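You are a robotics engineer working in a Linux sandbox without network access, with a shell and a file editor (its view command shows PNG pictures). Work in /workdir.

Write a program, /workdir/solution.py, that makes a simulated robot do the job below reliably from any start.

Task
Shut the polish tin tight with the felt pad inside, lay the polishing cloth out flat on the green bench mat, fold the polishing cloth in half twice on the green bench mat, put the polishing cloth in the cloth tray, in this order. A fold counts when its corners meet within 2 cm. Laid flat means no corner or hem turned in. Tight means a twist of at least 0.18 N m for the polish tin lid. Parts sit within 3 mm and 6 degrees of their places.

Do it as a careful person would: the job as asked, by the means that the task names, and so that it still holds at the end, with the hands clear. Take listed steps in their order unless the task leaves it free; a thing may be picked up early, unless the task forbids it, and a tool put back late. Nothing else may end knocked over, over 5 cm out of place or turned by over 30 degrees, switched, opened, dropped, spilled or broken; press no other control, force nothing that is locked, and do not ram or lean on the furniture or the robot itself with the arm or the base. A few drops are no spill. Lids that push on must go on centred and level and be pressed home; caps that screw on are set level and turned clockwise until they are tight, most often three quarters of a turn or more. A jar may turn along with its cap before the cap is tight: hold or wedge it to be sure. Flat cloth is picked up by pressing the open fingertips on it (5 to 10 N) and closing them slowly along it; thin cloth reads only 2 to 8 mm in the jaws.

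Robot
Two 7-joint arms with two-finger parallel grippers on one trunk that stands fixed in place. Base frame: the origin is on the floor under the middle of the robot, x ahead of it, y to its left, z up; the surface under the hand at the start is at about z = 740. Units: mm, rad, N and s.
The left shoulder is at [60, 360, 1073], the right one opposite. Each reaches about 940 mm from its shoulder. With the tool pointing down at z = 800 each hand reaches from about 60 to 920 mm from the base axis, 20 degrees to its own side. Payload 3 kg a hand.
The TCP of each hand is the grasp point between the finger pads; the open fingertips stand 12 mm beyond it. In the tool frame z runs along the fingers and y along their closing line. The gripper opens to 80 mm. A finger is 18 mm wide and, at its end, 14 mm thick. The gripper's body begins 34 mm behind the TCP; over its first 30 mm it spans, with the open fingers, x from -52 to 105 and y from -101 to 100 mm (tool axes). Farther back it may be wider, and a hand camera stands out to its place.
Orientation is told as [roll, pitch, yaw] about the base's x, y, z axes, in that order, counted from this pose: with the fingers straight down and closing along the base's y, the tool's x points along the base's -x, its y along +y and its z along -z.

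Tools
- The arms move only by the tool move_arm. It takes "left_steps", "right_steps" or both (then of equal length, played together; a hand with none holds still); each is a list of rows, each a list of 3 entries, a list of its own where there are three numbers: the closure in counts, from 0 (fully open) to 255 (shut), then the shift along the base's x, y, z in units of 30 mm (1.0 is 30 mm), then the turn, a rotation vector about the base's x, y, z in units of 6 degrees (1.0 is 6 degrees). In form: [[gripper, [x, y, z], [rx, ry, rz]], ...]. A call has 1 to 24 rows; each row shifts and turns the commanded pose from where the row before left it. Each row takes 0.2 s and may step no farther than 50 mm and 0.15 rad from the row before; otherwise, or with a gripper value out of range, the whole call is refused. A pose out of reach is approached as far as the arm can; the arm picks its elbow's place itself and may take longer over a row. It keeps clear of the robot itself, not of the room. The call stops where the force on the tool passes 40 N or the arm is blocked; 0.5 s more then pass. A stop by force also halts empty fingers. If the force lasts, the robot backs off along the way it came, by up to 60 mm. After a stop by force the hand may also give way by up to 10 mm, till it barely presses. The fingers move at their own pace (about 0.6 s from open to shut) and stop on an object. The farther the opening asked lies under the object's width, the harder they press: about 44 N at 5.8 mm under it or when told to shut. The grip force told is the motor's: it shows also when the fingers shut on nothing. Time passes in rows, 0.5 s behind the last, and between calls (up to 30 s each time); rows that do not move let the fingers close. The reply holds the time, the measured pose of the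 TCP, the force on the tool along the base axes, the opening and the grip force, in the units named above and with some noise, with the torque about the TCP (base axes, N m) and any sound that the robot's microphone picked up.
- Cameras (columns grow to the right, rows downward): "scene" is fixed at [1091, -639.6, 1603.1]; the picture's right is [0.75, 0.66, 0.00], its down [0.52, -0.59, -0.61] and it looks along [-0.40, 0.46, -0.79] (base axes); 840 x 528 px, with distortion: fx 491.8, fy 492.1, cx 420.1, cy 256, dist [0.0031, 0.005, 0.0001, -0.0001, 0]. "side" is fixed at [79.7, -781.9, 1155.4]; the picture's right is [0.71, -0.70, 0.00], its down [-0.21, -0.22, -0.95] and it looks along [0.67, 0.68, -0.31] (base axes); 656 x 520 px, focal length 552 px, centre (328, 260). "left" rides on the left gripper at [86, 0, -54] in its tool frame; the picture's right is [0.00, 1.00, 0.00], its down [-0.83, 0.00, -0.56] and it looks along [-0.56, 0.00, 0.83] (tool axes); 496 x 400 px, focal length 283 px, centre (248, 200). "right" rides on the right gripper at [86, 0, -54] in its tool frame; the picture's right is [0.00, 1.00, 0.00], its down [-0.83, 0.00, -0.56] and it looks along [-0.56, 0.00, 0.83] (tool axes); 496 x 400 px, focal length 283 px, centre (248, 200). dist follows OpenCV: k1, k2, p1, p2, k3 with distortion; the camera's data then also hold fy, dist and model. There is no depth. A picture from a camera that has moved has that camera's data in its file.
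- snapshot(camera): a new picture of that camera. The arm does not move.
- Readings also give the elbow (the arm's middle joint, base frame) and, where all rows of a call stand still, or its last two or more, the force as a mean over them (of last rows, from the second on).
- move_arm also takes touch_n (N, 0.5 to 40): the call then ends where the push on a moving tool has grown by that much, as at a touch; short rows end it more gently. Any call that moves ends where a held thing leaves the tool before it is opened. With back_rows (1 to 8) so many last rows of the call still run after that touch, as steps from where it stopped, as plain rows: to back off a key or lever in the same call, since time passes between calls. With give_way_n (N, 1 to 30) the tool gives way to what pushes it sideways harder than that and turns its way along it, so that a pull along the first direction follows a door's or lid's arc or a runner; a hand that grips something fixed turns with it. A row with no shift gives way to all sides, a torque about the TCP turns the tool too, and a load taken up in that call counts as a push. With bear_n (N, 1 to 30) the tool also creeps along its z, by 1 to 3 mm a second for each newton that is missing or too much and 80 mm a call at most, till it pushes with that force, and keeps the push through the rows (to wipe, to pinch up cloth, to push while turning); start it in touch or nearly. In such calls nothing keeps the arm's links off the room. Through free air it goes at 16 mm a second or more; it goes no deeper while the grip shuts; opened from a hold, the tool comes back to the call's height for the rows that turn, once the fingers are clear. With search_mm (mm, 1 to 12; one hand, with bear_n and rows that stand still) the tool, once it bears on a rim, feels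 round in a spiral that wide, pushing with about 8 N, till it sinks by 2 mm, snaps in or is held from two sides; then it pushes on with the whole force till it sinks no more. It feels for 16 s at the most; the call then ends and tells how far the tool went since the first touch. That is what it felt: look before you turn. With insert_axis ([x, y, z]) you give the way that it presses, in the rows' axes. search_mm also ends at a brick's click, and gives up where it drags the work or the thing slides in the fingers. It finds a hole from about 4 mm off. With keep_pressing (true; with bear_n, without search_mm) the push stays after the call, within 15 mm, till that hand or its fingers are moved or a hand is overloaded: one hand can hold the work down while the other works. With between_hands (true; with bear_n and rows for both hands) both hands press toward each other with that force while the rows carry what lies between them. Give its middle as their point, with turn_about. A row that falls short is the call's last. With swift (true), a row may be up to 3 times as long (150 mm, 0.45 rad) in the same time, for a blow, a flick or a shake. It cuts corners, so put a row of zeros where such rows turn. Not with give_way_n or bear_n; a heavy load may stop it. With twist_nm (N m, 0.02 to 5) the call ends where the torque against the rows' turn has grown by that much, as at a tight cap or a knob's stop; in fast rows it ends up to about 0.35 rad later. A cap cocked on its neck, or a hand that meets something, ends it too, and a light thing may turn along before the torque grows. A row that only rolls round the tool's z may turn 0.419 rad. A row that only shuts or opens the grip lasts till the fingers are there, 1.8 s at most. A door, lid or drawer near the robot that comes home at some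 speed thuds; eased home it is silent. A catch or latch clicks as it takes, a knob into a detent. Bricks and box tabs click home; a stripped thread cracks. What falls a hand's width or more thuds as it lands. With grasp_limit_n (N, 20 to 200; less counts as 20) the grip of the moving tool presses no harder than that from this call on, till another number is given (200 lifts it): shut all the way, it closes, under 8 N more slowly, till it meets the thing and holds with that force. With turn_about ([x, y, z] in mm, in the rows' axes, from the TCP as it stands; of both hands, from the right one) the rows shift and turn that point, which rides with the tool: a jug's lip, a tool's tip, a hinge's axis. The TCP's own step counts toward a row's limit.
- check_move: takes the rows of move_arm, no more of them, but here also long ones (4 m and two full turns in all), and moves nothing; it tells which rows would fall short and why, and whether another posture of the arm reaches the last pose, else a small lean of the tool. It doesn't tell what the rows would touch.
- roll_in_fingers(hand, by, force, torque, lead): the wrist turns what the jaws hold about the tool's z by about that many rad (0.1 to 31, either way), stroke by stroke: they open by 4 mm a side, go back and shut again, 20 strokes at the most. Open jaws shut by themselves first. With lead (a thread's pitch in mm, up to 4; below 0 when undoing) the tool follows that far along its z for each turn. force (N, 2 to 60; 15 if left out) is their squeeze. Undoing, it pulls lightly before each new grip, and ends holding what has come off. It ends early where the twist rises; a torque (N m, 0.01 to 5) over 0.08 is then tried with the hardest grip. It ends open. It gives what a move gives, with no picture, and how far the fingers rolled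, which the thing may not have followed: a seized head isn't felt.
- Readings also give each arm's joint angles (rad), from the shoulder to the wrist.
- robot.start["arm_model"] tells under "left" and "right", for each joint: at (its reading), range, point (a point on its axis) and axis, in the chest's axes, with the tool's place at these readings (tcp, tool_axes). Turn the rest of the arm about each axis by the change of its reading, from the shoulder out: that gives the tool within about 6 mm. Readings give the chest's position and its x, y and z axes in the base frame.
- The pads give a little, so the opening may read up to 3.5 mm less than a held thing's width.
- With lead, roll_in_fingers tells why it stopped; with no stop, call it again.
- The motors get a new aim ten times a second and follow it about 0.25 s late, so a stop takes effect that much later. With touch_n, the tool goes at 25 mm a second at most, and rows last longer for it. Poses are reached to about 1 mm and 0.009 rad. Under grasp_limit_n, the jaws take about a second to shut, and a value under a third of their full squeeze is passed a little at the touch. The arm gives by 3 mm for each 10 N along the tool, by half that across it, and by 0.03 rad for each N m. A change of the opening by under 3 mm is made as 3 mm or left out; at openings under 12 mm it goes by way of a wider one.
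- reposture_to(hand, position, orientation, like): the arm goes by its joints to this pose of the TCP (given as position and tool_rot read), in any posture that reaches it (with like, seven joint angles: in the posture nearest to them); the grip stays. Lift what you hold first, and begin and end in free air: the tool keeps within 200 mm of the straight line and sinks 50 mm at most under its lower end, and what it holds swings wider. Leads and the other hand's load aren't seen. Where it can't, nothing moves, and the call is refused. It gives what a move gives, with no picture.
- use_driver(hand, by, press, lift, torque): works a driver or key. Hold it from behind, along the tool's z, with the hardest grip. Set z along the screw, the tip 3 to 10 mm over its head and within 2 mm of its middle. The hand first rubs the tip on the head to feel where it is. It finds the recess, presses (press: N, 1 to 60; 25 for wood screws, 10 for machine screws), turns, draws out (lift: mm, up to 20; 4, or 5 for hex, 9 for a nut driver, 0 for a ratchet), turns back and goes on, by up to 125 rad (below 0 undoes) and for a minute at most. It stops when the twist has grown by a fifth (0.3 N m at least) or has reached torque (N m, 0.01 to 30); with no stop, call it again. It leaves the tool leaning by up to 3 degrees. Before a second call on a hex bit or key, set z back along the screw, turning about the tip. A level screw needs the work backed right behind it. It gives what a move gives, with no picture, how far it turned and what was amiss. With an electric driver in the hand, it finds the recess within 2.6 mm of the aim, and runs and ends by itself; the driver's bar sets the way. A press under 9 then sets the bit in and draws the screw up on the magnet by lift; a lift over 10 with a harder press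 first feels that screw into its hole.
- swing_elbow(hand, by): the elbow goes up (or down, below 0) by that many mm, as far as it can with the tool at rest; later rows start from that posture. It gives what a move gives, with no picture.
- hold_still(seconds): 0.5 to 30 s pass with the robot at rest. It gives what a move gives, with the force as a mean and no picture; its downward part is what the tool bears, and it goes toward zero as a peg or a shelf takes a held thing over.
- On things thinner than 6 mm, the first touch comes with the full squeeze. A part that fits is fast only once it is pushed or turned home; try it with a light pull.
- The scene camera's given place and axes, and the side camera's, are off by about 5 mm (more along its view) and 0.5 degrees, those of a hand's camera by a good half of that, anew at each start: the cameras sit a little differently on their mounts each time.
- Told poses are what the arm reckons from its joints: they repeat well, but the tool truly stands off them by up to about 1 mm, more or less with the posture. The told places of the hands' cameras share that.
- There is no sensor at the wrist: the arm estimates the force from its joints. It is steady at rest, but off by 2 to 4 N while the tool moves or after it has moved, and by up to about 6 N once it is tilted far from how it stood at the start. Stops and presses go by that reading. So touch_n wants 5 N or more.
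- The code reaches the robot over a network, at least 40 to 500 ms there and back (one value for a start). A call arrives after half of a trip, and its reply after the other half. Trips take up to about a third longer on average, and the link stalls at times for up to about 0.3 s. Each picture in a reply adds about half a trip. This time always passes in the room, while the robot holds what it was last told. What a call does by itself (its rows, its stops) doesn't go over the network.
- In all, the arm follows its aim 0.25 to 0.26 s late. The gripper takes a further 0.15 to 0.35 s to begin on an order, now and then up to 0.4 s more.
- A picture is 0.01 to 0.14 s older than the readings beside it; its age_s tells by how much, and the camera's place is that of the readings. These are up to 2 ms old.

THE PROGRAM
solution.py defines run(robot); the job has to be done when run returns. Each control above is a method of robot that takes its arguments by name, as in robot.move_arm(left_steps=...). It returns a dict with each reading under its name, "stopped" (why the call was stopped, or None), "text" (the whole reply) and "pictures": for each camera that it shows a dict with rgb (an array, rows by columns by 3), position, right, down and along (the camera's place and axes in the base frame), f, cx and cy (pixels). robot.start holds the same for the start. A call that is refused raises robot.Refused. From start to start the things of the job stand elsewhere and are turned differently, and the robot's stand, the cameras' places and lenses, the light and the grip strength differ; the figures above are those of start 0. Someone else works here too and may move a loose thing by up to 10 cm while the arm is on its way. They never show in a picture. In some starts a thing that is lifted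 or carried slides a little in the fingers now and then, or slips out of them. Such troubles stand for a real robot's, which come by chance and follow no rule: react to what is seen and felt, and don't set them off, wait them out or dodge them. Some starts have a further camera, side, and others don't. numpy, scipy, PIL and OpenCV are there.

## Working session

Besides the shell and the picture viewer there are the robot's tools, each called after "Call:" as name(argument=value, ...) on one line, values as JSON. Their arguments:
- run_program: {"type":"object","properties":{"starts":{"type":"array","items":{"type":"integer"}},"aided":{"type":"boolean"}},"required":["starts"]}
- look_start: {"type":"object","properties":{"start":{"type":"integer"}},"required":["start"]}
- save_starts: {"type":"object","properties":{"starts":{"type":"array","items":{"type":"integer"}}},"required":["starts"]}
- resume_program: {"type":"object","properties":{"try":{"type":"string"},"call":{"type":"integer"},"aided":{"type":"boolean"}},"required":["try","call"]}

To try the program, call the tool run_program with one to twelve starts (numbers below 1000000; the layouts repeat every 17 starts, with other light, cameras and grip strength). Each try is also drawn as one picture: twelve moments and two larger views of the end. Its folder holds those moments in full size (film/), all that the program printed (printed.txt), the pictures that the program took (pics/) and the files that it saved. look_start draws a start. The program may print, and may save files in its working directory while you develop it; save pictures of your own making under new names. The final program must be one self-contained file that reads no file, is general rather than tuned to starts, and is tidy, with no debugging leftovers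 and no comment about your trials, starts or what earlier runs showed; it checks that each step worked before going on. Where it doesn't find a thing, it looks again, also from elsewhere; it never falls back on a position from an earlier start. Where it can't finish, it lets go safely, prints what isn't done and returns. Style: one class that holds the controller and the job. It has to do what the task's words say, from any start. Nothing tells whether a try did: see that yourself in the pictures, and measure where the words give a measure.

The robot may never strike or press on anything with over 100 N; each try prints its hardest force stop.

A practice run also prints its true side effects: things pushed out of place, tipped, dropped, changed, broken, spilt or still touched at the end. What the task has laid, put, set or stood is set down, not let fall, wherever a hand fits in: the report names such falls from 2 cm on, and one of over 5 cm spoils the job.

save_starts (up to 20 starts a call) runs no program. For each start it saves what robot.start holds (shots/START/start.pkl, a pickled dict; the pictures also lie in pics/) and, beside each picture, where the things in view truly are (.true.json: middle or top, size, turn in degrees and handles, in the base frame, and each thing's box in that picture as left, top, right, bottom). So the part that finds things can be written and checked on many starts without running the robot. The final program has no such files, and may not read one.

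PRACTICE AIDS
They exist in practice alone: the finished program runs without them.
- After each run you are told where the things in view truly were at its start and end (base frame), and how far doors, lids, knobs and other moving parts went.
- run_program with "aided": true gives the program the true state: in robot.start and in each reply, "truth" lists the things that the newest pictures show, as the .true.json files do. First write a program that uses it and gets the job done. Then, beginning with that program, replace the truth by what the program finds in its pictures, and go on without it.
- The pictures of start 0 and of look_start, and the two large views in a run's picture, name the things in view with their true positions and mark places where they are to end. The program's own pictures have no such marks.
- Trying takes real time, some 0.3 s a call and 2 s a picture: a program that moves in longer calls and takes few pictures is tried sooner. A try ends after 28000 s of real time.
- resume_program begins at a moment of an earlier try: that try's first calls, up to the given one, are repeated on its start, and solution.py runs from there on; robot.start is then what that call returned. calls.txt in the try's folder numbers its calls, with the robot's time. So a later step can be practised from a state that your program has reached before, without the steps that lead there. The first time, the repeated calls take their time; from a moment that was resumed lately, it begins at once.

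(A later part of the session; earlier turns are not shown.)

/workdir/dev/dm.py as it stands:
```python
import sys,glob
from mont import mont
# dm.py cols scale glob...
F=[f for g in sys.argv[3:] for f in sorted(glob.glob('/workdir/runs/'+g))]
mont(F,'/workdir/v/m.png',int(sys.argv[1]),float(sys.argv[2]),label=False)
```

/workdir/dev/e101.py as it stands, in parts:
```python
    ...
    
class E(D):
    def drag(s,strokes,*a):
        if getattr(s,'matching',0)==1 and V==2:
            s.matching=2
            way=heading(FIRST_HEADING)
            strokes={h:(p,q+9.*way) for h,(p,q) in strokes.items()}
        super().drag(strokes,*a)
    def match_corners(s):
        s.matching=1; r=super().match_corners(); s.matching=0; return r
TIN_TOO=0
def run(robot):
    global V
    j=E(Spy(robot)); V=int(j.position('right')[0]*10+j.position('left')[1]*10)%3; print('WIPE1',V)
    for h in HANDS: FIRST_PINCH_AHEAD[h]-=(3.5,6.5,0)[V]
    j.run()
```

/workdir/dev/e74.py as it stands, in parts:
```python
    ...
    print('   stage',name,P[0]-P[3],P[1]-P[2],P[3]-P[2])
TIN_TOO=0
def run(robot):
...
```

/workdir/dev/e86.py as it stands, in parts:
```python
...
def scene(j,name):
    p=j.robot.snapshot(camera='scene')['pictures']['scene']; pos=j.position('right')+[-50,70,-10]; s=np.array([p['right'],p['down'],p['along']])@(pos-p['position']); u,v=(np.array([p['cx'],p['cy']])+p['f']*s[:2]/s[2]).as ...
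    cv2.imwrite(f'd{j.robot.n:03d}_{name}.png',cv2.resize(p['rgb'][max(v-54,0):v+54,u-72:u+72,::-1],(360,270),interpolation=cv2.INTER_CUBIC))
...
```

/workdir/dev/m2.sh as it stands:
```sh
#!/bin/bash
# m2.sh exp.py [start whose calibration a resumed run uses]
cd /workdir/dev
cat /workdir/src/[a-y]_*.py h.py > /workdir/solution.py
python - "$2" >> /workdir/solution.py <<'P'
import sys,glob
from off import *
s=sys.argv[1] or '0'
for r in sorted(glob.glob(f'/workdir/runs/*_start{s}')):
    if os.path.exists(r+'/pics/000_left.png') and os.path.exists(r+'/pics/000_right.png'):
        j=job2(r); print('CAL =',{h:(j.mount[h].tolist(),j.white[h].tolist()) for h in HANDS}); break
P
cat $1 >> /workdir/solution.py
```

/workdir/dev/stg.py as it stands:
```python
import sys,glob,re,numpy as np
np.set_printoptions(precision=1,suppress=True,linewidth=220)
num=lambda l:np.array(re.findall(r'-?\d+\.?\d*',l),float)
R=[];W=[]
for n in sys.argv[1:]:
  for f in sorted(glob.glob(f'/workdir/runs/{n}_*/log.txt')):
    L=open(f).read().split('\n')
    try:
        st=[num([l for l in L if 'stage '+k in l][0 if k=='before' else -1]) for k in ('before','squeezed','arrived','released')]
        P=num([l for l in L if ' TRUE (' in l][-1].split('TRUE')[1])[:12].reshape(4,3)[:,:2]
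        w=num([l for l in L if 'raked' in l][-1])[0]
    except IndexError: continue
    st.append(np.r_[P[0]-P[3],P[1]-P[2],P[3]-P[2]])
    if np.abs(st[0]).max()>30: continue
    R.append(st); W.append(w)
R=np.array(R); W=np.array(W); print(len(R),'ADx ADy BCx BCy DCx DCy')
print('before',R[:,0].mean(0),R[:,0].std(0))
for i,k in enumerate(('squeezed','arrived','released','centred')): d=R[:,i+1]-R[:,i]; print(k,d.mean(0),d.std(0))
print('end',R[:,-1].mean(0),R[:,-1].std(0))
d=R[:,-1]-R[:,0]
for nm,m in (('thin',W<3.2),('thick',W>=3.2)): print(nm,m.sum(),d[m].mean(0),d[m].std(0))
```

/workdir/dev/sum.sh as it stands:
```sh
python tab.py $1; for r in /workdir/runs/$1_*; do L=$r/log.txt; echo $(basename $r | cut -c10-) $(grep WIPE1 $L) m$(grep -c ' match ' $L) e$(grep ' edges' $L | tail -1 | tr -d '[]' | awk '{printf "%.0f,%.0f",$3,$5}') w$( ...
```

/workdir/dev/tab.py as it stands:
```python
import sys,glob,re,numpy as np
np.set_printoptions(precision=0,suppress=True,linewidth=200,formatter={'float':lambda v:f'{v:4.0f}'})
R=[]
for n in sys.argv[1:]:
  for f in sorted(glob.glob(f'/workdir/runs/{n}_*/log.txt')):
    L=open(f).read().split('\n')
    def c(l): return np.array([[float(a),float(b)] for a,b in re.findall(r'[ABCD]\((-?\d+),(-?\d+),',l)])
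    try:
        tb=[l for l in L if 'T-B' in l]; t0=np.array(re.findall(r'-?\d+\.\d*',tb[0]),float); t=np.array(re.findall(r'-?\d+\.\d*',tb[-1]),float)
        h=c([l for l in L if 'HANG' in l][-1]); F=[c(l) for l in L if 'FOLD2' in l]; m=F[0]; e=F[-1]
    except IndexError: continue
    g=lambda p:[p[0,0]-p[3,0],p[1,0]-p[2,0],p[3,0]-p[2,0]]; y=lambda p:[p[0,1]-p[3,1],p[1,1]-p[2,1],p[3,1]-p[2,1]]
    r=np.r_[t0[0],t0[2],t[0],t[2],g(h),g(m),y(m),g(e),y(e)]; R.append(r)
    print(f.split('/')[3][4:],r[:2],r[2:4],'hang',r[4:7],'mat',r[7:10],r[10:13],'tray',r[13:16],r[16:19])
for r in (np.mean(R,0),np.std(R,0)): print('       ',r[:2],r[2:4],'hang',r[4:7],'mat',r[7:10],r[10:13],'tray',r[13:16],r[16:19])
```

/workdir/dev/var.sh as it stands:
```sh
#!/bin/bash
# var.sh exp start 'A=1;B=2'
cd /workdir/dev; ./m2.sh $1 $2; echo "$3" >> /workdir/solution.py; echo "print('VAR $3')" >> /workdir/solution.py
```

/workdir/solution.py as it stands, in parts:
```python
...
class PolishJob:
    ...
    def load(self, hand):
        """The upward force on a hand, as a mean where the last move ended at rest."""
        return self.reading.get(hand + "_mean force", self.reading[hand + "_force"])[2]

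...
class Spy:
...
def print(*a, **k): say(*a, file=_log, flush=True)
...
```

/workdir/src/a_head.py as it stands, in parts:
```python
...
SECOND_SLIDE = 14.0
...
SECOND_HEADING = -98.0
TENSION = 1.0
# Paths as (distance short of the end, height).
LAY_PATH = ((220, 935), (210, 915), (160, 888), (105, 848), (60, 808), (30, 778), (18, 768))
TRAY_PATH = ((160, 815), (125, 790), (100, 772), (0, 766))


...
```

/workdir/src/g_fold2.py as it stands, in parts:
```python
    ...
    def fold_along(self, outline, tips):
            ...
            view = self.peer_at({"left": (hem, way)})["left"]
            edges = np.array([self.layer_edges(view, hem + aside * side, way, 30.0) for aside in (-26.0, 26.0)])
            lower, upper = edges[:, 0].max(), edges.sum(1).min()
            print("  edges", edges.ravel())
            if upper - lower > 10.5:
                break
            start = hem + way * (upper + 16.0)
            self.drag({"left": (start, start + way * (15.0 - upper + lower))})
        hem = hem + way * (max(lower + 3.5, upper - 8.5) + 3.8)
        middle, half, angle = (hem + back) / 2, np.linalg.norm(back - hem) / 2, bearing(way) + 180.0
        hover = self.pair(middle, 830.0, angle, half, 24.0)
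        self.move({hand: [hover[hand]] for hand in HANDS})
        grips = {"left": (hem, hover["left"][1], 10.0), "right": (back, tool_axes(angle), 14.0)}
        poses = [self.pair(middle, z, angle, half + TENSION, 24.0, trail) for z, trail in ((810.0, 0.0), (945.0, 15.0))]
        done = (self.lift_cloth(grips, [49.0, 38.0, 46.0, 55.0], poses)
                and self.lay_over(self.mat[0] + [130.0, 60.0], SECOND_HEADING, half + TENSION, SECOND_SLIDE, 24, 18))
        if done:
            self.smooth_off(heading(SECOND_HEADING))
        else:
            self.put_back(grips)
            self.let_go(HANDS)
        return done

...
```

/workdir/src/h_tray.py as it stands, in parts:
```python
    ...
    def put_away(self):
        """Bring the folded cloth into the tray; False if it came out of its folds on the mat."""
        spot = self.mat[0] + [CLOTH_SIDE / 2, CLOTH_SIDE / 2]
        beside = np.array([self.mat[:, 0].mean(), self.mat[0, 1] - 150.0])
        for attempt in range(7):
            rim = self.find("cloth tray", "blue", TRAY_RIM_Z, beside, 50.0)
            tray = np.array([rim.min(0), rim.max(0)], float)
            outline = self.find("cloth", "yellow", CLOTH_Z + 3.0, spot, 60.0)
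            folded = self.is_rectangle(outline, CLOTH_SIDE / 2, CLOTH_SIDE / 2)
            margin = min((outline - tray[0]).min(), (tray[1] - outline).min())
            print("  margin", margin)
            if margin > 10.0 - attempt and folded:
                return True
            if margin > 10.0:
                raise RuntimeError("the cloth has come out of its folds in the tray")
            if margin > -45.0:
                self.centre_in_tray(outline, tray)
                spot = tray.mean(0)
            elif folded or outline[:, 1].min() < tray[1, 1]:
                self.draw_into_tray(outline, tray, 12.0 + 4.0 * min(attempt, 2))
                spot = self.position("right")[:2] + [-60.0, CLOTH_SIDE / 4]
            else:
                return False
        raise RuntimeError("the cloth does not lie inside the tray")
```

View /workdir/v/m.png

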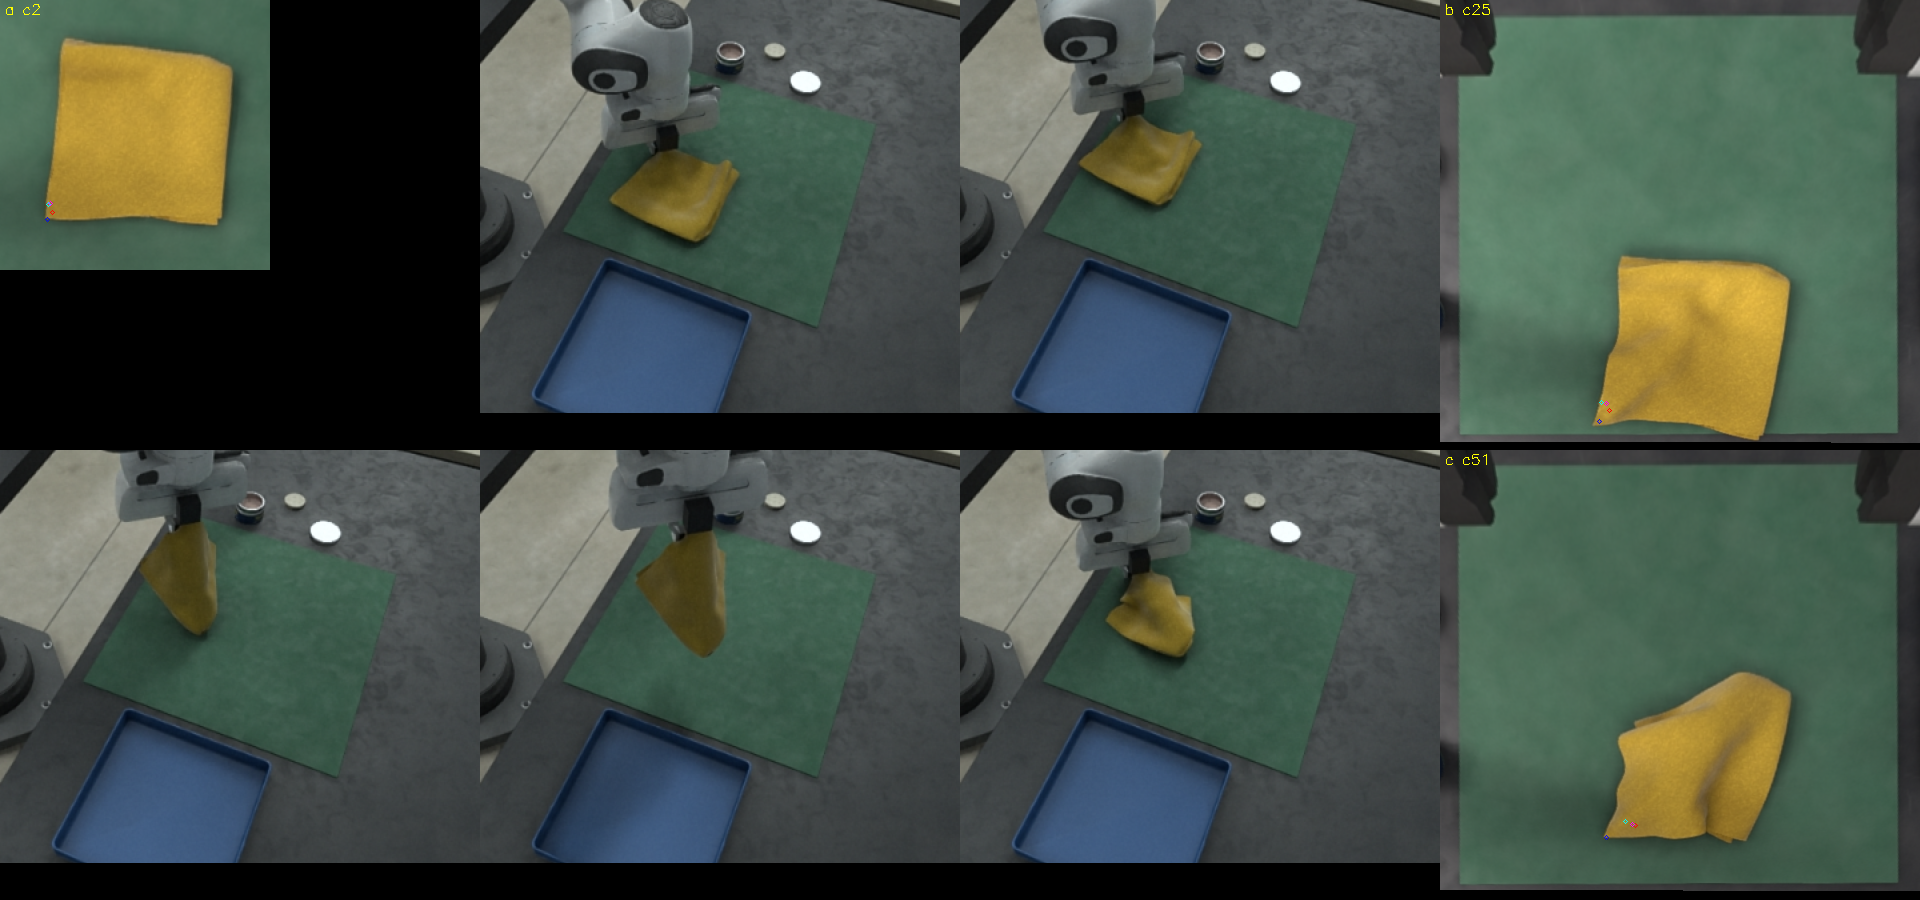

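```bash
cd /workdir; python - <<'E'
def sub(f,a,b):
    s=open(f).read(); assert s.count(a)==1,(f,a,s.count(a)); open(f,'w').write(s.replace(a,b))
sub('src/g_fold2.py','upper - 8.5) + 3.8)','upper - 8.5) + HEM_INSET)')
sub('src/g_fold2.py','half + TENSION, 24.0, trail)','half + TENSION2, 24.0, trail)')
sub('src/g_fold2.py','half + TENSION, SECOND_SLIDE','half + TENSION2, SECOND_SLIDE')
sub('src/h_tray.py','12.0 + 4.0 * min(attempt, 2)','CORNER_DEPTH + 4.0 * min(attempt, 2)')
sub('src/a_head.py','TENSION = 1.0\n','TENSION = 1.0\nTENSION2 = 1.0\nHEM_INSET = 3.8\nCORNER_DEPTH = 12.0\n')
s=open('dev/e74.py').read()
s=s[:s.index('TIN_TOO=0')]
s+='''
class E(D):
    def lay_flat(s):
        s.rounds=getattr(s,'rounds',0)+1
        if s.rounds>ROUNDS: raise RuntimeError('one round only')
        return super().lay_flat()
TIN_TOO=0;ROUNDS=1
TINS=np.array([[645,238],[726,248],[696,284],[674,251],[687,235],[633,241],[674,214],[658,248],[634,258],[665,236],[677,254],[643,227]])
def run(robot):
    j=E(Spy(robot)); t=j.robot.truth['polish tin']; t=np.array(t.get('middle',t.get('position'))[:2])
    i=int(np.linalg.norm(TINS-t,axis=1).argmin()); v={}
    for k,options in enumerate(VARS): v.update(options[(i//int(np.prod([len(o) for o in VARS[:k]])))%len(options)])
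    globals().update(v); print('WIPE1',','.join(f'{k[:4]}{x}' for k,x in v.items()).replace(' ','')); j.run()
'''
open('dev/e103.py','w').write(s)
E
cd dev; ./var.sh e103.py 103 'VARS=[[dict(HEM_INSET=0.3,TENSION2=1.),dict(HEM_INSET=0.3,TENSION2=4.5),dict(HEM_INSET=3.8,TENSION2=4.5)],[dict(CORNER_DEPTH=18.),dict(CORNER_DEPTH=24.)]]'; python -m py_compile ../solution.py; tail -4 ../solution.py; python -c "
import json,glob
f=sorted(glob.glob('/workdir/shots/*/pics/*scene.true.json'))[0]; d=json.load(open(f)); d=d['things'] if isinstance(d,dict) else d; print([x for x in d if x['name']=='polish tin'])"
```

```text
    for k,options in enumerate(VARS): v.update(options[(i//int(np.prod([len(o) for o in VARS[:k]])))%len(options)])
    globals().update(v); print('WIPE1',','.join(f'{k[:4]}{x}' for k,x in v.items()).replace(' ','')); j.run()
VARS=[[dict(HEM_INSET=0.3,TENSION2=1.),dict(HEM_INSET=0.3,TENSION2=4.5),dict(HEM_INSET=3.8,TENSION2=4.5)],[dict(CORNER_DEPTH=18.),dict(CORNER_DEPTH=24.)]]
print('VAR VARS=[[dict(HEM_INSET=0.3,TENSION2=1.),dict(HEM_INSET=0.3,TENSION2=4.5),dict(HEM_INSET=3.8,TENSION2=4.5)],[dict(CORNER_DEPTH=18.),dict(CORNER_DEPTH=24.)]]')
[{'name': 'polish tin', 'centre': [675.0, 250.0, 760.0], 'size': [56.0, 56.0, 40.0], 'yaw': -78.0, 'tilt': 0, 'foot_top_z': [740.0, 780.0], 'box': [514, 156, 537, 182]}]
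```

```bash
cd /workdir/dev; sed -i "s/t.get('middle',t.get('position'))/t['centre']/" e103.py ../solution.py; python -m py_compile ../solution.py && grep -n "t\['centre'\]" ../solution.py
```

```text
1110:    j=E(Spy(robot)); t=j.robot.truth['polish tin']; t=np.array(t['centre'][:2])
```

Call:
run_program(starts=[1017,1018,1019,1020,1021,1022,1023,1024,1025,1026,1027,1028], aided=true)

```text
start 1017: the program ran to its end; ended at 344 s after 183 calls; force stops 1, the hardest at 40 N; side effects: none; picture: runs/180_start1017/film.png
truly, at the start (base frame, mm): polish tin middle [645.0, 238.0, 760.0], turned -65.0 degrees; felt pad middle [679.0, 353.0, 746.0], turned -54.0 degrees; polish tin lid middle [832.0, 255.0, 746.0], turned -79.0 degrees; polishing cloth middle [765.0, -29.0, 759.0], its own corners [[660.0, 30.0, 745.0], [696.0, -147.0, 745.0], [853.0, -96.0, 745.0], [822.0, 88.0, 745.0]], 33% lying open; green bench mat top [765.0, -50.0, 744.0], turned -90.0 degrees; cloth tray top [765.0, -415.0, 744.0], turned -90.0 degrees; cloth tray middle [765.0, -415.0, 755.0], turned -90.0 degrees
truly, at the end (base frame, mm): polish tin middle [645.0, 238.0, 760.0], turned -65.0 degrees; felt pad middle [679.0, 353.0, 746.0], turned -54.0 degrees; polish tin lid middle [832.0, 255.0, 746.0], turned -79.0 degrees; polishing cloth middle [760.0, -411.0, 749.0], its own corners [[678.0, -332.0, 750.0], [674.0, -336.0, 746.0], [685.0, -327.0, 747.0], [687.0, -326.0, 748.0]], 26% lying open; green bench mat top [765.0, -50.0, 744.0], turned -90.0 degrees; cloth tray top [765.0, -415.0, 744.0], turned -90.0 degrees; cloth tray middle [765.0, -415.0, 755.0], turned -90.0 degrees

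start 1018: the program ran to its end; ended at 332 s after 177 calls; force stops 0; side effects: none; picture: runs/180_start1018/film.png
truly, at the start (base frame, mm): polish tin middle [726.0, 248.0, 760.0], turned -79.0 degrees; felt pad middle [793.0, 366.0, 746.0], turned -71.0 degrees; polish tin lid middle [855.0, 244.0, 746.0], turned -110.0 degrees; polishing cloth middle [765.0, -29.0, 759.0], its own corners [[660.0, 30.0, 745.0], [696.0, -147.0, 745.0], [853.0, -96.0, 745.0], [822.0, 88.0, 745.0]], 33% lying open; green bench mat top [765.0, -50.0, 744.0], turned -90.0 degrees; cloth tray top [765.0, -415.0, 744.0], turned -90.0 degrees; cloth tray middle [765.0, -415.0, 755.0], turned -90.0 degrees
truly, at the end (base frame, mm): polish tin middle [726.0, 248.0, 760.0], turned -79.0 degrees; felt pad middle [793.0, 366.0, 746.0], turned -71.0 degrees; polish tin lid middle [855.0, 244.0, 746.0], turned -110.0 degrees; polishing cloth middle [766.0, -416.0, 749.0], its own corners [[672.0, -334.0, 746.0], [689.0, -335.0, 745.0], [702.0, -332.0, 747.0], [689.0, -330.0, 747.0]], 26% lying open; green bench mat top [765.0, -50.0, 744.0], turned -90.0 degrees; cloth tray top [765.0, -415.0, 744.0], turned -90.0 degrees; cloth tray middle [765.0, -415.0, 755.0], turned -90.0 degrees

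start 1019: the program ran to its end; ended at 299 s after 164 calls; force stops 1, the hardest at 40 N; side effects: none; picture: runs/180_start1019/film.png
truly, at the start (base frame, mm): polish tin middle [696.0, 284.0, 760.0], turned -88.0 degrees; felt pad middle [760.0, 358.0, 746.0], turned -83.0 degrees; polish tin lid middle [804.0, 241.0, 746.0], turned -113.0 degrees; polishing cloth middle [765.0, -29.0, 759.0], its own corners [[660.0, 30.0, 745.0], [696.0, -147.0, 745.0], [853.0, -96.0, 745.0], [822.0, 88.0, 745.0]], 33% lying open; green bench mat top [765.0, -50.0, 744.0], turned -90.0 degrees; cloth tray top [765.0, -415.0, 744.0], turned -90.0 degrees
truly, at the end (base frame, mm): polish tin middle [696.0, 284.0, 760.0], turned -88.0 degrees; felt pad middle [760.0, 358.0, 746.0], turned -83.0 degrees; polish tin lid middle [804.0, 241.0, 746.0], turned -113.0 degrees; polishing cloth middle [764.0, -423.0, 750.0], its own corners [[687.0, -346.0, 750.0], [683.0, -334.0, 747.0], [700.0, -330.0, 747.0], [704.0, -333.0, 749.0]], 26% lying open; green bench mat top [765.0, -50.0, 744.0], turned -90.0 degrees; cloth tray top [765.0, -415.0, 744.0], turned -90.0 degrees; cloth tray middle [765.0, -415.0, 755.0], turned -90.0 degrees

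start 1020: the program ran to its end; ended at 328 s after 162 calls; force stops 1, the hardest at 40 N; side effects: none; picture: runs/180_start1020/film.png
truly, at the start (base frame, mm): polish tin middle [674.0, 251.0, 760.0], turned -78.0 degrees; felt pad middle [795.0, 379.0, 746.0], turned -65.0 degrees; polish tin lid middle [816.0, 240.0, 746.0], turned -101.0 degrees; polishing cloth middle [765.0, -29.0, 759.0], its own corners [[660.0, 30.0, 745.0], [696.0, -147.0, 745.0], [853.0, -96.0, 745.0], [822.0, 88.0, 745.0]], 33% lying open; green bench mat top [765.0, -50.0, 744.0], turned -90.0 degrees; cloth tray top [765.0, -415.0, 744.0], turned -90.0 degrees; cloth tray middle [765.0, -415.0, 755.0], turned -90.0 degrees
truly, at the end (base frame, mm): polish tin middle [674.0, 251.0, 760.0], turned -78.0 degrees; felt pad middle [795.0, 379.0, 746.0], turned -65.0 degrees; polish tin lid middle [816.0, 240.0, 746.0], turned -101.0 degrees; polishing cloth middle [761.0, -417.0, 750.0], its own corners [[675.0, -337.0, 750.0], [685.0, -334.0, 746.0], [694.0, -333.0, 746.0], [687.0, -331.0, 748.0]], 26% lying open; green bench mat top [765.0, -50.0, 744.0], turned -90.0 degrees; cloth tray top [765.0, -415.0, 744.0], turned -90.0 degrees; cloth tray middle [765.0, -415.0, 755.0], turned -90.0 degrees

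start 1021: the program ran to its end; ended at 366 s after 161 calls; force stops 0; side effects: none; picture: runs/180_start1021/film.png
truly, at the start (base frame, mm): polish tin middle [687.0, 235.0, 760.0], turned -112.0 degrees; felt pad middle [807.0, 321.0, 746.0], turned -122.0 degrees; polish tin lid middle [805.0, 237.0, 746.0], turned -76.0 degrees; polishing cloth middle [765.0, -29.0, 759.0], its own corners [[660.0, 30.0, 745.0], [696.0, -147.0, 745.0], [853.0, -97.0, 745.0], [822.0, 87.0, 745.0]], 33% lying open; green bench mat top [765.0, -50.0, 744.0], turned -90.0 degrees; cloth tray top [765.0, -415.0, 744.0], turned -90.0 degrees; cloth tray middle [765.0, -415.0, 755.0], turned -90.0 degrees
truly, at the end (base frame, mm): polish tin middle [687.0, 235.0, 760.0], turned -112.0 degrees; felt pad middle [807.0, 321.0, 746.0], turned -122.0 degrees; polish tin lid middle [805.0, 237.0, 746.0], turned -76.0 degrees; polishing cloth middle [767.0, -410.0, 753.0], its own corners [[660.0, -346.0, 745.0], [684.0, -345.0, 745.0], [692.0, -340.0, 746.0], [674.0, -347.0, 745.0]], 22% lying open; green bench mat top [765.0, -50.0, 744.0], turned -90.0 degrees; cloth tray top [764.0, -413.0, 744.0], turned -90.0 degrees; cloth tray middle [764.0, -413.0, 755.0], turned -90.0 degrees

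start 1022: the program ran to its end; ended at 302 s after 167 calls; force stops 0; side effects: none; picture: runs/180_start1022/film.png
truly, at the start (base frame, mm): polish tin middle [633.0, 241.0, 760.0], turned -107.0 degrees; felt pad middle [719.0, 248.0, 746.0], turned -114.0 degrees; polish tin lid middle [827.0, 230.0, 746.0], turned -102.0 degrees; polishing cloth middle [765.0, -29.0, 759.0], its own corners [[660.0, 30.0, 745.0], [696.0, -147.0, 745.0], [853.0, -96.0, 745.0], [822.0, 88.0, 745.0]], 33% lying open; green bench mat top [765.0, -50.0, 744.0], turned -90.0 degrees; cloth tray top [765.0, -415.0, 744.0], turned -90.0 degrees; cloth tray middle [765.0, -415.0, 755.0], turned -90.0 degrees
truly, at the end (base frame, mm): polish tin middle [633.0, 241.0, 760.0], turned -107.0 degrees; felt pad middle [719.0, 248.0, 746.0], turned -114.0 degrees; polish tin lid middle [827.0, 230.0, 746.0], turned -102.0 degrees; polishing cloth middle [770.0, -413.0, 756.0], its own corners [[664.0, -357.0, 745.0], [683.0, -353.0, 745.0], [698.0, -346.0, 746.0], [679.0, -351.0, 746.0]], 21% lying open; green bench mat top [765.0, -50.0, 744.0], turned -90.0 degrees; cloth tray top [765.0, -414.0, 744.0], turned -90.0 degrees; cloth tray middle [765.0, -414.0, 755.0], turned -90.0 degrees

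start 1023: the program ran to its end; ended at 270 s after 146 calls; force stops 0; side effects: none; picture: runs/180_start1023/film.png
truly, at the start (base frame, mm): polish tin middle [674.0, 214.0, 760.0], turned -89.0 degrees; felt pad middle [747.0, 285.0, 746.0], turned -83.0 degrees; polish tin lid middle [827.0, 219.0, 746.0], turned -91.0 degrees; polishing cloth middle [765.0, -29.0, 759.0], its own corners [[660.0, 30.0, 745.0], [696.0, -147.0, 745.0], [853.0, -96.0, 745.0], [822.0, 88.0, 745.0]], 33% lying open; green bench mat top [765.0, -50.0, 744.0], turned -90.0 degrees; cloth tray top [765.0, -415.0, 744.0], turned -90.0 degrees; cloth tray middle [765.0, -415.0, 755.0], turned -90.0 degrees
truly, at the end (base frame, mm): polish tin middle [674.0, 214.0, 760.0], turned -89.0 degrees; felt pad middle [747.0, 285.0, 746.0], turned -83.0 degrees; polish tin lid middle [827.0, 219.0, 746.0], turned -91.0 degrees; polishing cloth middle [761.0, -419.0, 749.0], its own corners [[677.0, -346.0, 746.0], [682.0, -330.0, 746.0], [695.0, -329.0, 747.0], [693.0, -330.0, 748.0]], 26% lying open; green bench mat top [765.0, -50.0, 744.0], turned -90.0 degrees; cloth tray top [765.0, -415.0, 744.0], turned -90.0 degrees; cloth tray middle [765.0, -415.0, 755.0], turned -90.0 degrees

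start 1024: the program ran to its end; ended at 317 s after 169 calls; force stops 1, the hardest at 40 N; side effects: none; picture: runs/180_start1024/film.png
truly, at the start (base frame, mm): polish tin middle [658.0, 248.0, 760.0], turned -102.0 degrees; felt pad middle [732.0, 352.0, 746.0], turned -63.0 degrees; polish tin lid middle [756.0, 230.0, 746.0], turned -118.0 degrees; polishing cloth middle [765.0, -29.0, 759.0], its own corners [[660.0, 30.0, 745.0], [696.0, -147.0, 745.0], [853.0, -96.0, 745.0], [822.0, 88.0, 745.0]], 33% lying open; green bench mat top [765.0, -50.0, 744.0], turned -90.0 degrees; cloth tray top [765.0, -415.0, 744.0], turned -90.0 degrees; cloth tray middle [765.0, -415.0, 755.0], turned -90.0 degrees
truly, at the end (base frame, mm): polish tin middle [658.0, 248.0, 760.0], turned -102.0 degrees; felt pad middle [732.0, 352.0, 746.0], turned -63.0 degrees; polish tin lid middle [809.0, 235.0, 746.0], turned -125.0 degrees; polishing cloth middle [765.0, -416.0, 749.0], its own corners [[679.0, -331.0, 750.0], [684.0, -333.0, 746.0], [698.0, -333.0, 747.0], [690.0, -329.0, 748.0]], 25% lying open; green bench mat top [765.0, -50.0, 744.0], turned -90.0 degrees; cloth tray top [765.0, -415.0, 744.0], turned -90.0 degrees; cloth tray middle [765.0, -415.0, 755.0], turned -90.0 degrees

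start 1025: the program ran to its end; ended at 259 s after 141 calls; force stops 0; side effects: none; picture: runs/180_start1025/film.png
truly, at the start (base frame, mm): polish tin middle [634.0, 258.0, 760.0], turned -80.0 degrees; felt pad middle [857.0, 350.0, 746.0], turned -60.0 degrees; polish tin lid middle [848.0, 232.0, 746.0], turned -92.0 degrees; polishing cloth middle [765.0, -29.0, 759.0], its own corners [[660.0, 30.0, 745.0], [696.0, -147.0, 745.0], [853.0, -96.0, 745.0], [822.0, 88.0, 745.0]], 33% lying open; green bench mat top [765.0, -50.0, 744.0], turned -90.0 degrees; cloth tray top [765.0, -415.0, 744.0], turned -90.0 degrees; cloth tray middle [765.0, -415.0, 755.0], turned -90.0 degrees
truly, at the end (base frame, mm): polish tin middle [634.0, 258.0, 760.0], turned -80.0 degrees; felt pad middle [857.0, 350.0, 746.0], turned -60.0 degrees; polish tin lid middle [848.0, 232.0, 746.0], turned -92.0 degrees; polishing cloth middle [765.0, -421.0, 752.0], its own corners [[705.0, -346.0, 750.0], [677.0, -338.0, 746.0], [691.0, -320.0, 747.0], [722.0, -330.0, 749.0]], 26% lying open; green bench mat top [765.0, -50.0, 744.0], turned -90.0 degrees; cloth tray top [765.0, -415.0, 744.0], turned -90.0 degrees; cloth tray middle [765.0, -415.0, 755.0], turned -90.0 degrees

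start 1026: the program ran to its end; ended at 311 s after 155 calls; force stops 0; side effects: none; picture: runs/180_start1026/film.png
truly, at the start (base frame, mm): polish tin middle [665.0, 236.0, 760.0], turned -109.0 degrees; felt pad middle [769.0, 316.0, 746.0], turned -82.0 degrees; polish tin lid middle [804.0, 225.0, 746.0], turned -89.0 degrees; polishing cloth middle [765.0, -29.0, 759.0], its own corners [[660.0, 30.0, 745.0], [696.0, -147.0, 745.0], [853.0, -96.0, 745.0], [822.0, 88.0, 745.0]], 33% lying open; green bench mat top [765.0, -50.0, 744.0], turned -90.0 degrees; cloth tray top [765.0, -415.0, 744.0], turned -90.0 degrees
truly, at the end (base frame, mm): polish tin middle [665.0, 236.0, 760.0], turned -109.0 degrees; felt pad middle [769.0, 316.0, 746.0], turned -82.0 degrees; polish tin lid middle [804.0, 225.0, 746.0], turned -89.0 degrees; polishing cloth middle [770.0, -412.0, 754.0], its own corners [[681.0, -337.0, 747.0], [686.0, -348.0, 745.0], [689.0, -337.0, 746.0], [699.0, -337.0, 748.0]], 20% lying open; green bench mat top [765.0, -50.0, 744.0], turned -90.0 degrees; cloth tray top [765.0, -415.0, 744.0], turned -90.0 degrees; cloth tray middle [765.0, -415.0, 755.0], turned -90.0 degrees

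start 1027: the program ran to its end; ended at 267 s after 150 calls; force stops 0; side effects: none; picture: runs/180_start1027/film.png
truly, at the start (base frame, mm): polish tin middle [677.0, 254.0, 760.0], turned -60.0 degrees; felt pad middle [742.0, 377.0, 746.0], turned -62.0 degrees; polish tin lid middle [825.0, 229.0, 746.0], turned -93.0 degrees; polishing cloth middle [765.0, -29.0, 759.0], its own corners [[660.0, 30.0, 745.0], [696.0, -147.0, 745.0], [853.0, -96.0, 745.0], [822.0, 88.0, 745.0]], 33% lying open; green bench mat top [765.0, -50.0, 744.0], turned -90.0 degrees; cloth tray top [765.0, -415.0, 744.0], turned -90.0 degrees; cloth tray middle [765.0, -415.0, 755.0], turned -90.0 degrees
truly, at the end (base frame, mm): polish tin middle [677.0, 254.0, 760.0], turned -60.0 degrees; felt pad middle [742.0, 377.0, 746.0], turned -62.0 degrees; polish tin lid middle [825.0, 229.0, 746.0], turned -93.0 degrees; polishing cloth middle [760.0, -423.0, 750.0], its own corners [[676.0, -349.0, 748.0], [689.0, -326.0, 745.0], [691.0, -324.0, 746.0], [700.0, -336.0, 748.0]], 26% lying open; green bench mat top [765.0, -50.0, 744.0], turned -90.0 degrees; cloth tray top [765.0, -415.0, 744.0], turned -90.0 degrees; cloth tray middle [765.0, -415.0, 755.0], turned -90.0 degrees

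start 1028: the program ran to its end; ended at 251 s after 140 calls; force stops 0; side effects: none; picture: runs/180_start1028/film.png
truly, at the start (base frame, mm): polish tin middle [643.0, 227.0, 760.0], turned -96.0 degrees; felt pad middle [763.0, 354.0, 746.0], turned -60.0 degrees; polish tin lid middle [762.0, 238.0, 746.0], turned -73.0 degrees; polishing cloth middle [765.0, -29.0, 759.0], its own corners [[660.0, 30.0, 745.0], [696.0, -147.0, 745.0], [853.0, -96.0, 745.0], [822.0, 88.0, 745.0]], 33% lying open; green bench mat top [765.0, -50.0, 744.0], turned -90.0 degrees; cloth tray top [765.0, -415.0, 744.0], turned -90.0 degrees; cloth tray middle [765.0, -415.0, 755.0], turned -90.0 degrees
truly, at the end (base frame, mm): polish tin middle [643.0, 227.0, 760.0], turned -96.0 degrees; felt pad middle [763.0, 354.0, 746.0], turned -60.0 degrees; polish tin lid middle [762.0, 238.0, 746.0], turned -73.0 degrees; polishing cloth middle [767.0, -415.0, 749.0], its own corners [[675.0, -334.0, 749.0], [688.0, -330.0, 745.0], [706.0, -328.0, 747.0], [693.0, -328.0, 747.0]], 26% lying open; green bench mat top [765.0, -50.0, 744.0], turned -90.0 degrees; cloth tray top [765.0, -415.0, 744.0], turned -90.0 degrees; cloth tray middle [765.0, -415.0, 755.0], turned -90.0 degrees
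```

```bash
cd /workdir/dev; bash sum.sh 180; python stg.py 180
```

```text
start1017 [  -5   -7] [  -8   -5] hang [   1   -6   -5] mat [  -3   -9    0] [   2  -11    2] tray [  -8  -10    1] [  -7  -11    1]
start1018 [  -2   -7] [  -2   -6] hang [  -8   -8  -16] mat [ -15  -10  -14] [  -4   -2    5] tray [ -17  -13  -13] [  -6   -5    0]
start1019 [  -3   -6] [  -6   -4] hang [   1   -5   -2] mat [  -5  -11   -2] [  -1   -3    8] tray [ -15  -17    4] [ -15   -7   -3]
start1020 [  -6   -8] [  -5   -7] hang [  -5   -1   -8] mat [ -10   -5   -9] [   0    0    4] tray [ -11   -9   -8] [  -8   -2    1]
start1021 [  -7   -6] [  -5   -5] hang [   2   -5  -15] mat [  -5   -6  -14] [   0   -2    7] tray [ -14   -7  -17] [  -1   -6   -9]
start1022 [  -3   -6] [  -6   -4] hang [   3   -6   -8] mat [  -6   -8  -13] [  -1   -5    5] tray [ -14  -14  -18] [  -8   -9   -8]
start1023 [  -5   -4] [  -4   -5] hang [   7   -7   -9] mat [  -3   -9   -4] [   1   -3    5] tray [ -14  -13   -2] [ -18   -3   -1]
start1024 [  -2   -6] [  -4   -5] hang [  -9   -8   -8] mat [ -13  -11  -10] [  -1   -3    2] tray [ -11  -14   -8] [  -4   -2    3]
start1025 [  -7   -5] [  -8   -5] hang [  -5   -2   20] mat [  -4    2   23] [  -3  -16    1] tray [ -15  -11   33] [ -19  -19   -5]
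start1026 [  -4   -6] [  -4   -5] hang [  -7   -5    8] mat [ -13   -4    3] [   0   -2    5] tray [ -18   -2   10] [  -2  -12    1]
start1027 [  10   -6] [  -6   -5] hang [  -8    0   14] mat [  -9    1   10] [   1   -8    1] tray [ -22   -2   10] [ -16   -2  -11]
start1028 [  -5   -9] [  -4   -8] hang [ -10   -7  -10] mat [ -13  -12  -13] [  -3   -2    9] tray [ -17  -17  -13] [  -8   -4   -2]
        [  -3   -6] [  -5   -5] hang [  -3   -5   -3] mat [  -8   -7   -4] [  -1   -5    4] tray [ -15  -11   -2] [  -9   -7   -3]
        [   4    1] [   2    1] hang [   5    3   11] mat [   4    4   11] [   2    4    3] tray [   4    5   14] [   6    5    4]
1017 WIPE1 HEM_0.3,TENS1.0,CORN18.0 m2 e12,15 w 4.0 2.0 PULL [19 17 17 22] max 16.6 16.4 16.5 raked 7.2 1st 0slip
1018 WIPE1 HEM_0.3,TENS4.5,CORN18.0 m2 e11,15 w 6.9 10.0 PULL [17 16 16 19] max 29.4 30.3 30.1 raked 4.1 0st 0slip
1019 WIPE1 HEM_3.8,TENS4.5,CORN18.0 m2 e13,16 w 4.2 2.0 PULL [18 17 13 21] max 14.2 22.4 21.4 raked 4.6 1st 0slip
1020 WIPE1 HEM_0.3,TENS1.0,CORN24.0 m2 e14,17 w 4.6 8.7 PULL [19 16 17 21] max 19.2 19.4 19.8 raked 2.7 1st 0slip
1021 WIPE1 HEM_0.3,TENS4.5,CORN24.0 m2 e14,16 w 4.2 8.4 PULL [17 18 19 18] max 20.6 31.4 32.6 raked 4.5 Stopped: the 0st 0slip
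1022 WIPE1 HEM_3.8,TENS4.5,CORN24.0 m2 e12,15 w 4.4 2.1 PULL [17 17 14 19] max 20.0 34.5 35.7 raked 4.4 Stopped: the 0st 0slip
1023 WIPE1 HEM_0.3,TENS1.0,CORN18.0 m2 e13,16 w 3.8 2.4 PULL [17 16 18 16] max 9.7 25.3 24.8 raked 3.5 0st 0slip
1024 WIPE1 HEM_0.3,TENS4.5,CORN18.0 m2 e12,15 w 4.4 10.4 PULL [17 13 13 19] max 22.6 19.5 19.3 raked 4.0 1st 0slip
1025 WIPE1 HEM_3.8,TENS4.5,CORN18.0 m2 e13,14 w 6.1 1.6 PULL [15 14 17 17] max 27.0 46.1 45.8 raked 3.8 0st 0slip
1026 WIPE1 HEM_0.3,TENS1.0,CORN24.0 m2 e13,16 w 4.3 2.3 PULL [19 15 13 20 ] max 13.3 19.6 18.0 raked 3.1 Stopped: the 0st 0slip
1027 WIPE1 HEM_0.3,TENS4.5,CORN24.0 m2 e14,18 w 4.6 8.4 PULL [19 14 13 22] max 13.2 30.5 29.2 raked 3.2 0st 0slip
1028 WIPE1 HEM_3.8,TENS4.5,CORN24.0 m2 e12,16 w 5.9 10.1 PULL [19 16 15 20] max 26.6 31.3 31.6 raked 6.2 0st 0slip
12 ADx ADy BCx BCy DCx DCy
before [-8.4  0.3 -7.2 -3.8 -2.8  4.9] [ 4.5  1.5  4.   4.8 10.6  3.5]
squeezed [-1.4 -1.9 -1.5  0.1  1.  -2.6] [1.3 1.7 1.3 1.  2.6 2.3]
arrived [-6.9 -2.6 -3.9  1.1 -0.4 -4.2] [5.5 5.1 4.1 3.3 3.4 5.4]
released [-0.1  0.3  0.2  0.4  0.   0.9] [1.5 1.5 0.6 1.  0.4 0.9]
centred [ 1.2 -3.4  1.1 -3.1  0.2 -1.4] [1.3 1.4 1.3 1.8 1.3 4.1]
end [-15.7  -7.2 -11.4  -5.2  -2.   -2.4] [ 3.7  5.7  4.9  5.  13.7  4.9]
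thin 2 [-3.5 -4.5 -1.5 -6.   3.5 -4. ] [1.5 2.5 2.5 4.  2.5 1. ]
thick 10 [-8.  -8.2 -4.7 -0.6  0.2 -8. ] [5.3 5.6 3.6 2.7 4.  4.9]
```

```bash
cd /workdir/dev; ./var.sh e103.py 103 'HEM_INSET=1.;VARS=[[dict(TENSION2=-1.5),dict(TENSION2=-4.5)],[dict(CORNER_DEPTH=6.),dict(CORNER_DEPTH=9.)]]'; python -m py_compile ../solution.py && tail -2 ../solution.py
```

```text
HEM_INSET=1.;VARS=[[dict(TENSION2=-1.5),dict(TENSION2=-4.5)],[dict(CORNER_DEPTH=6.),dict(CORNER_DEPTH=9.)]]
print('VAR HEM_INSET=1.;VARS=[[dict(TENSION2=-1.5),dict(TENSION2=-4.5)],[dict(CORNER_DEPTH=6.),dict(CORNER_DEPTH=9.)]]')
```

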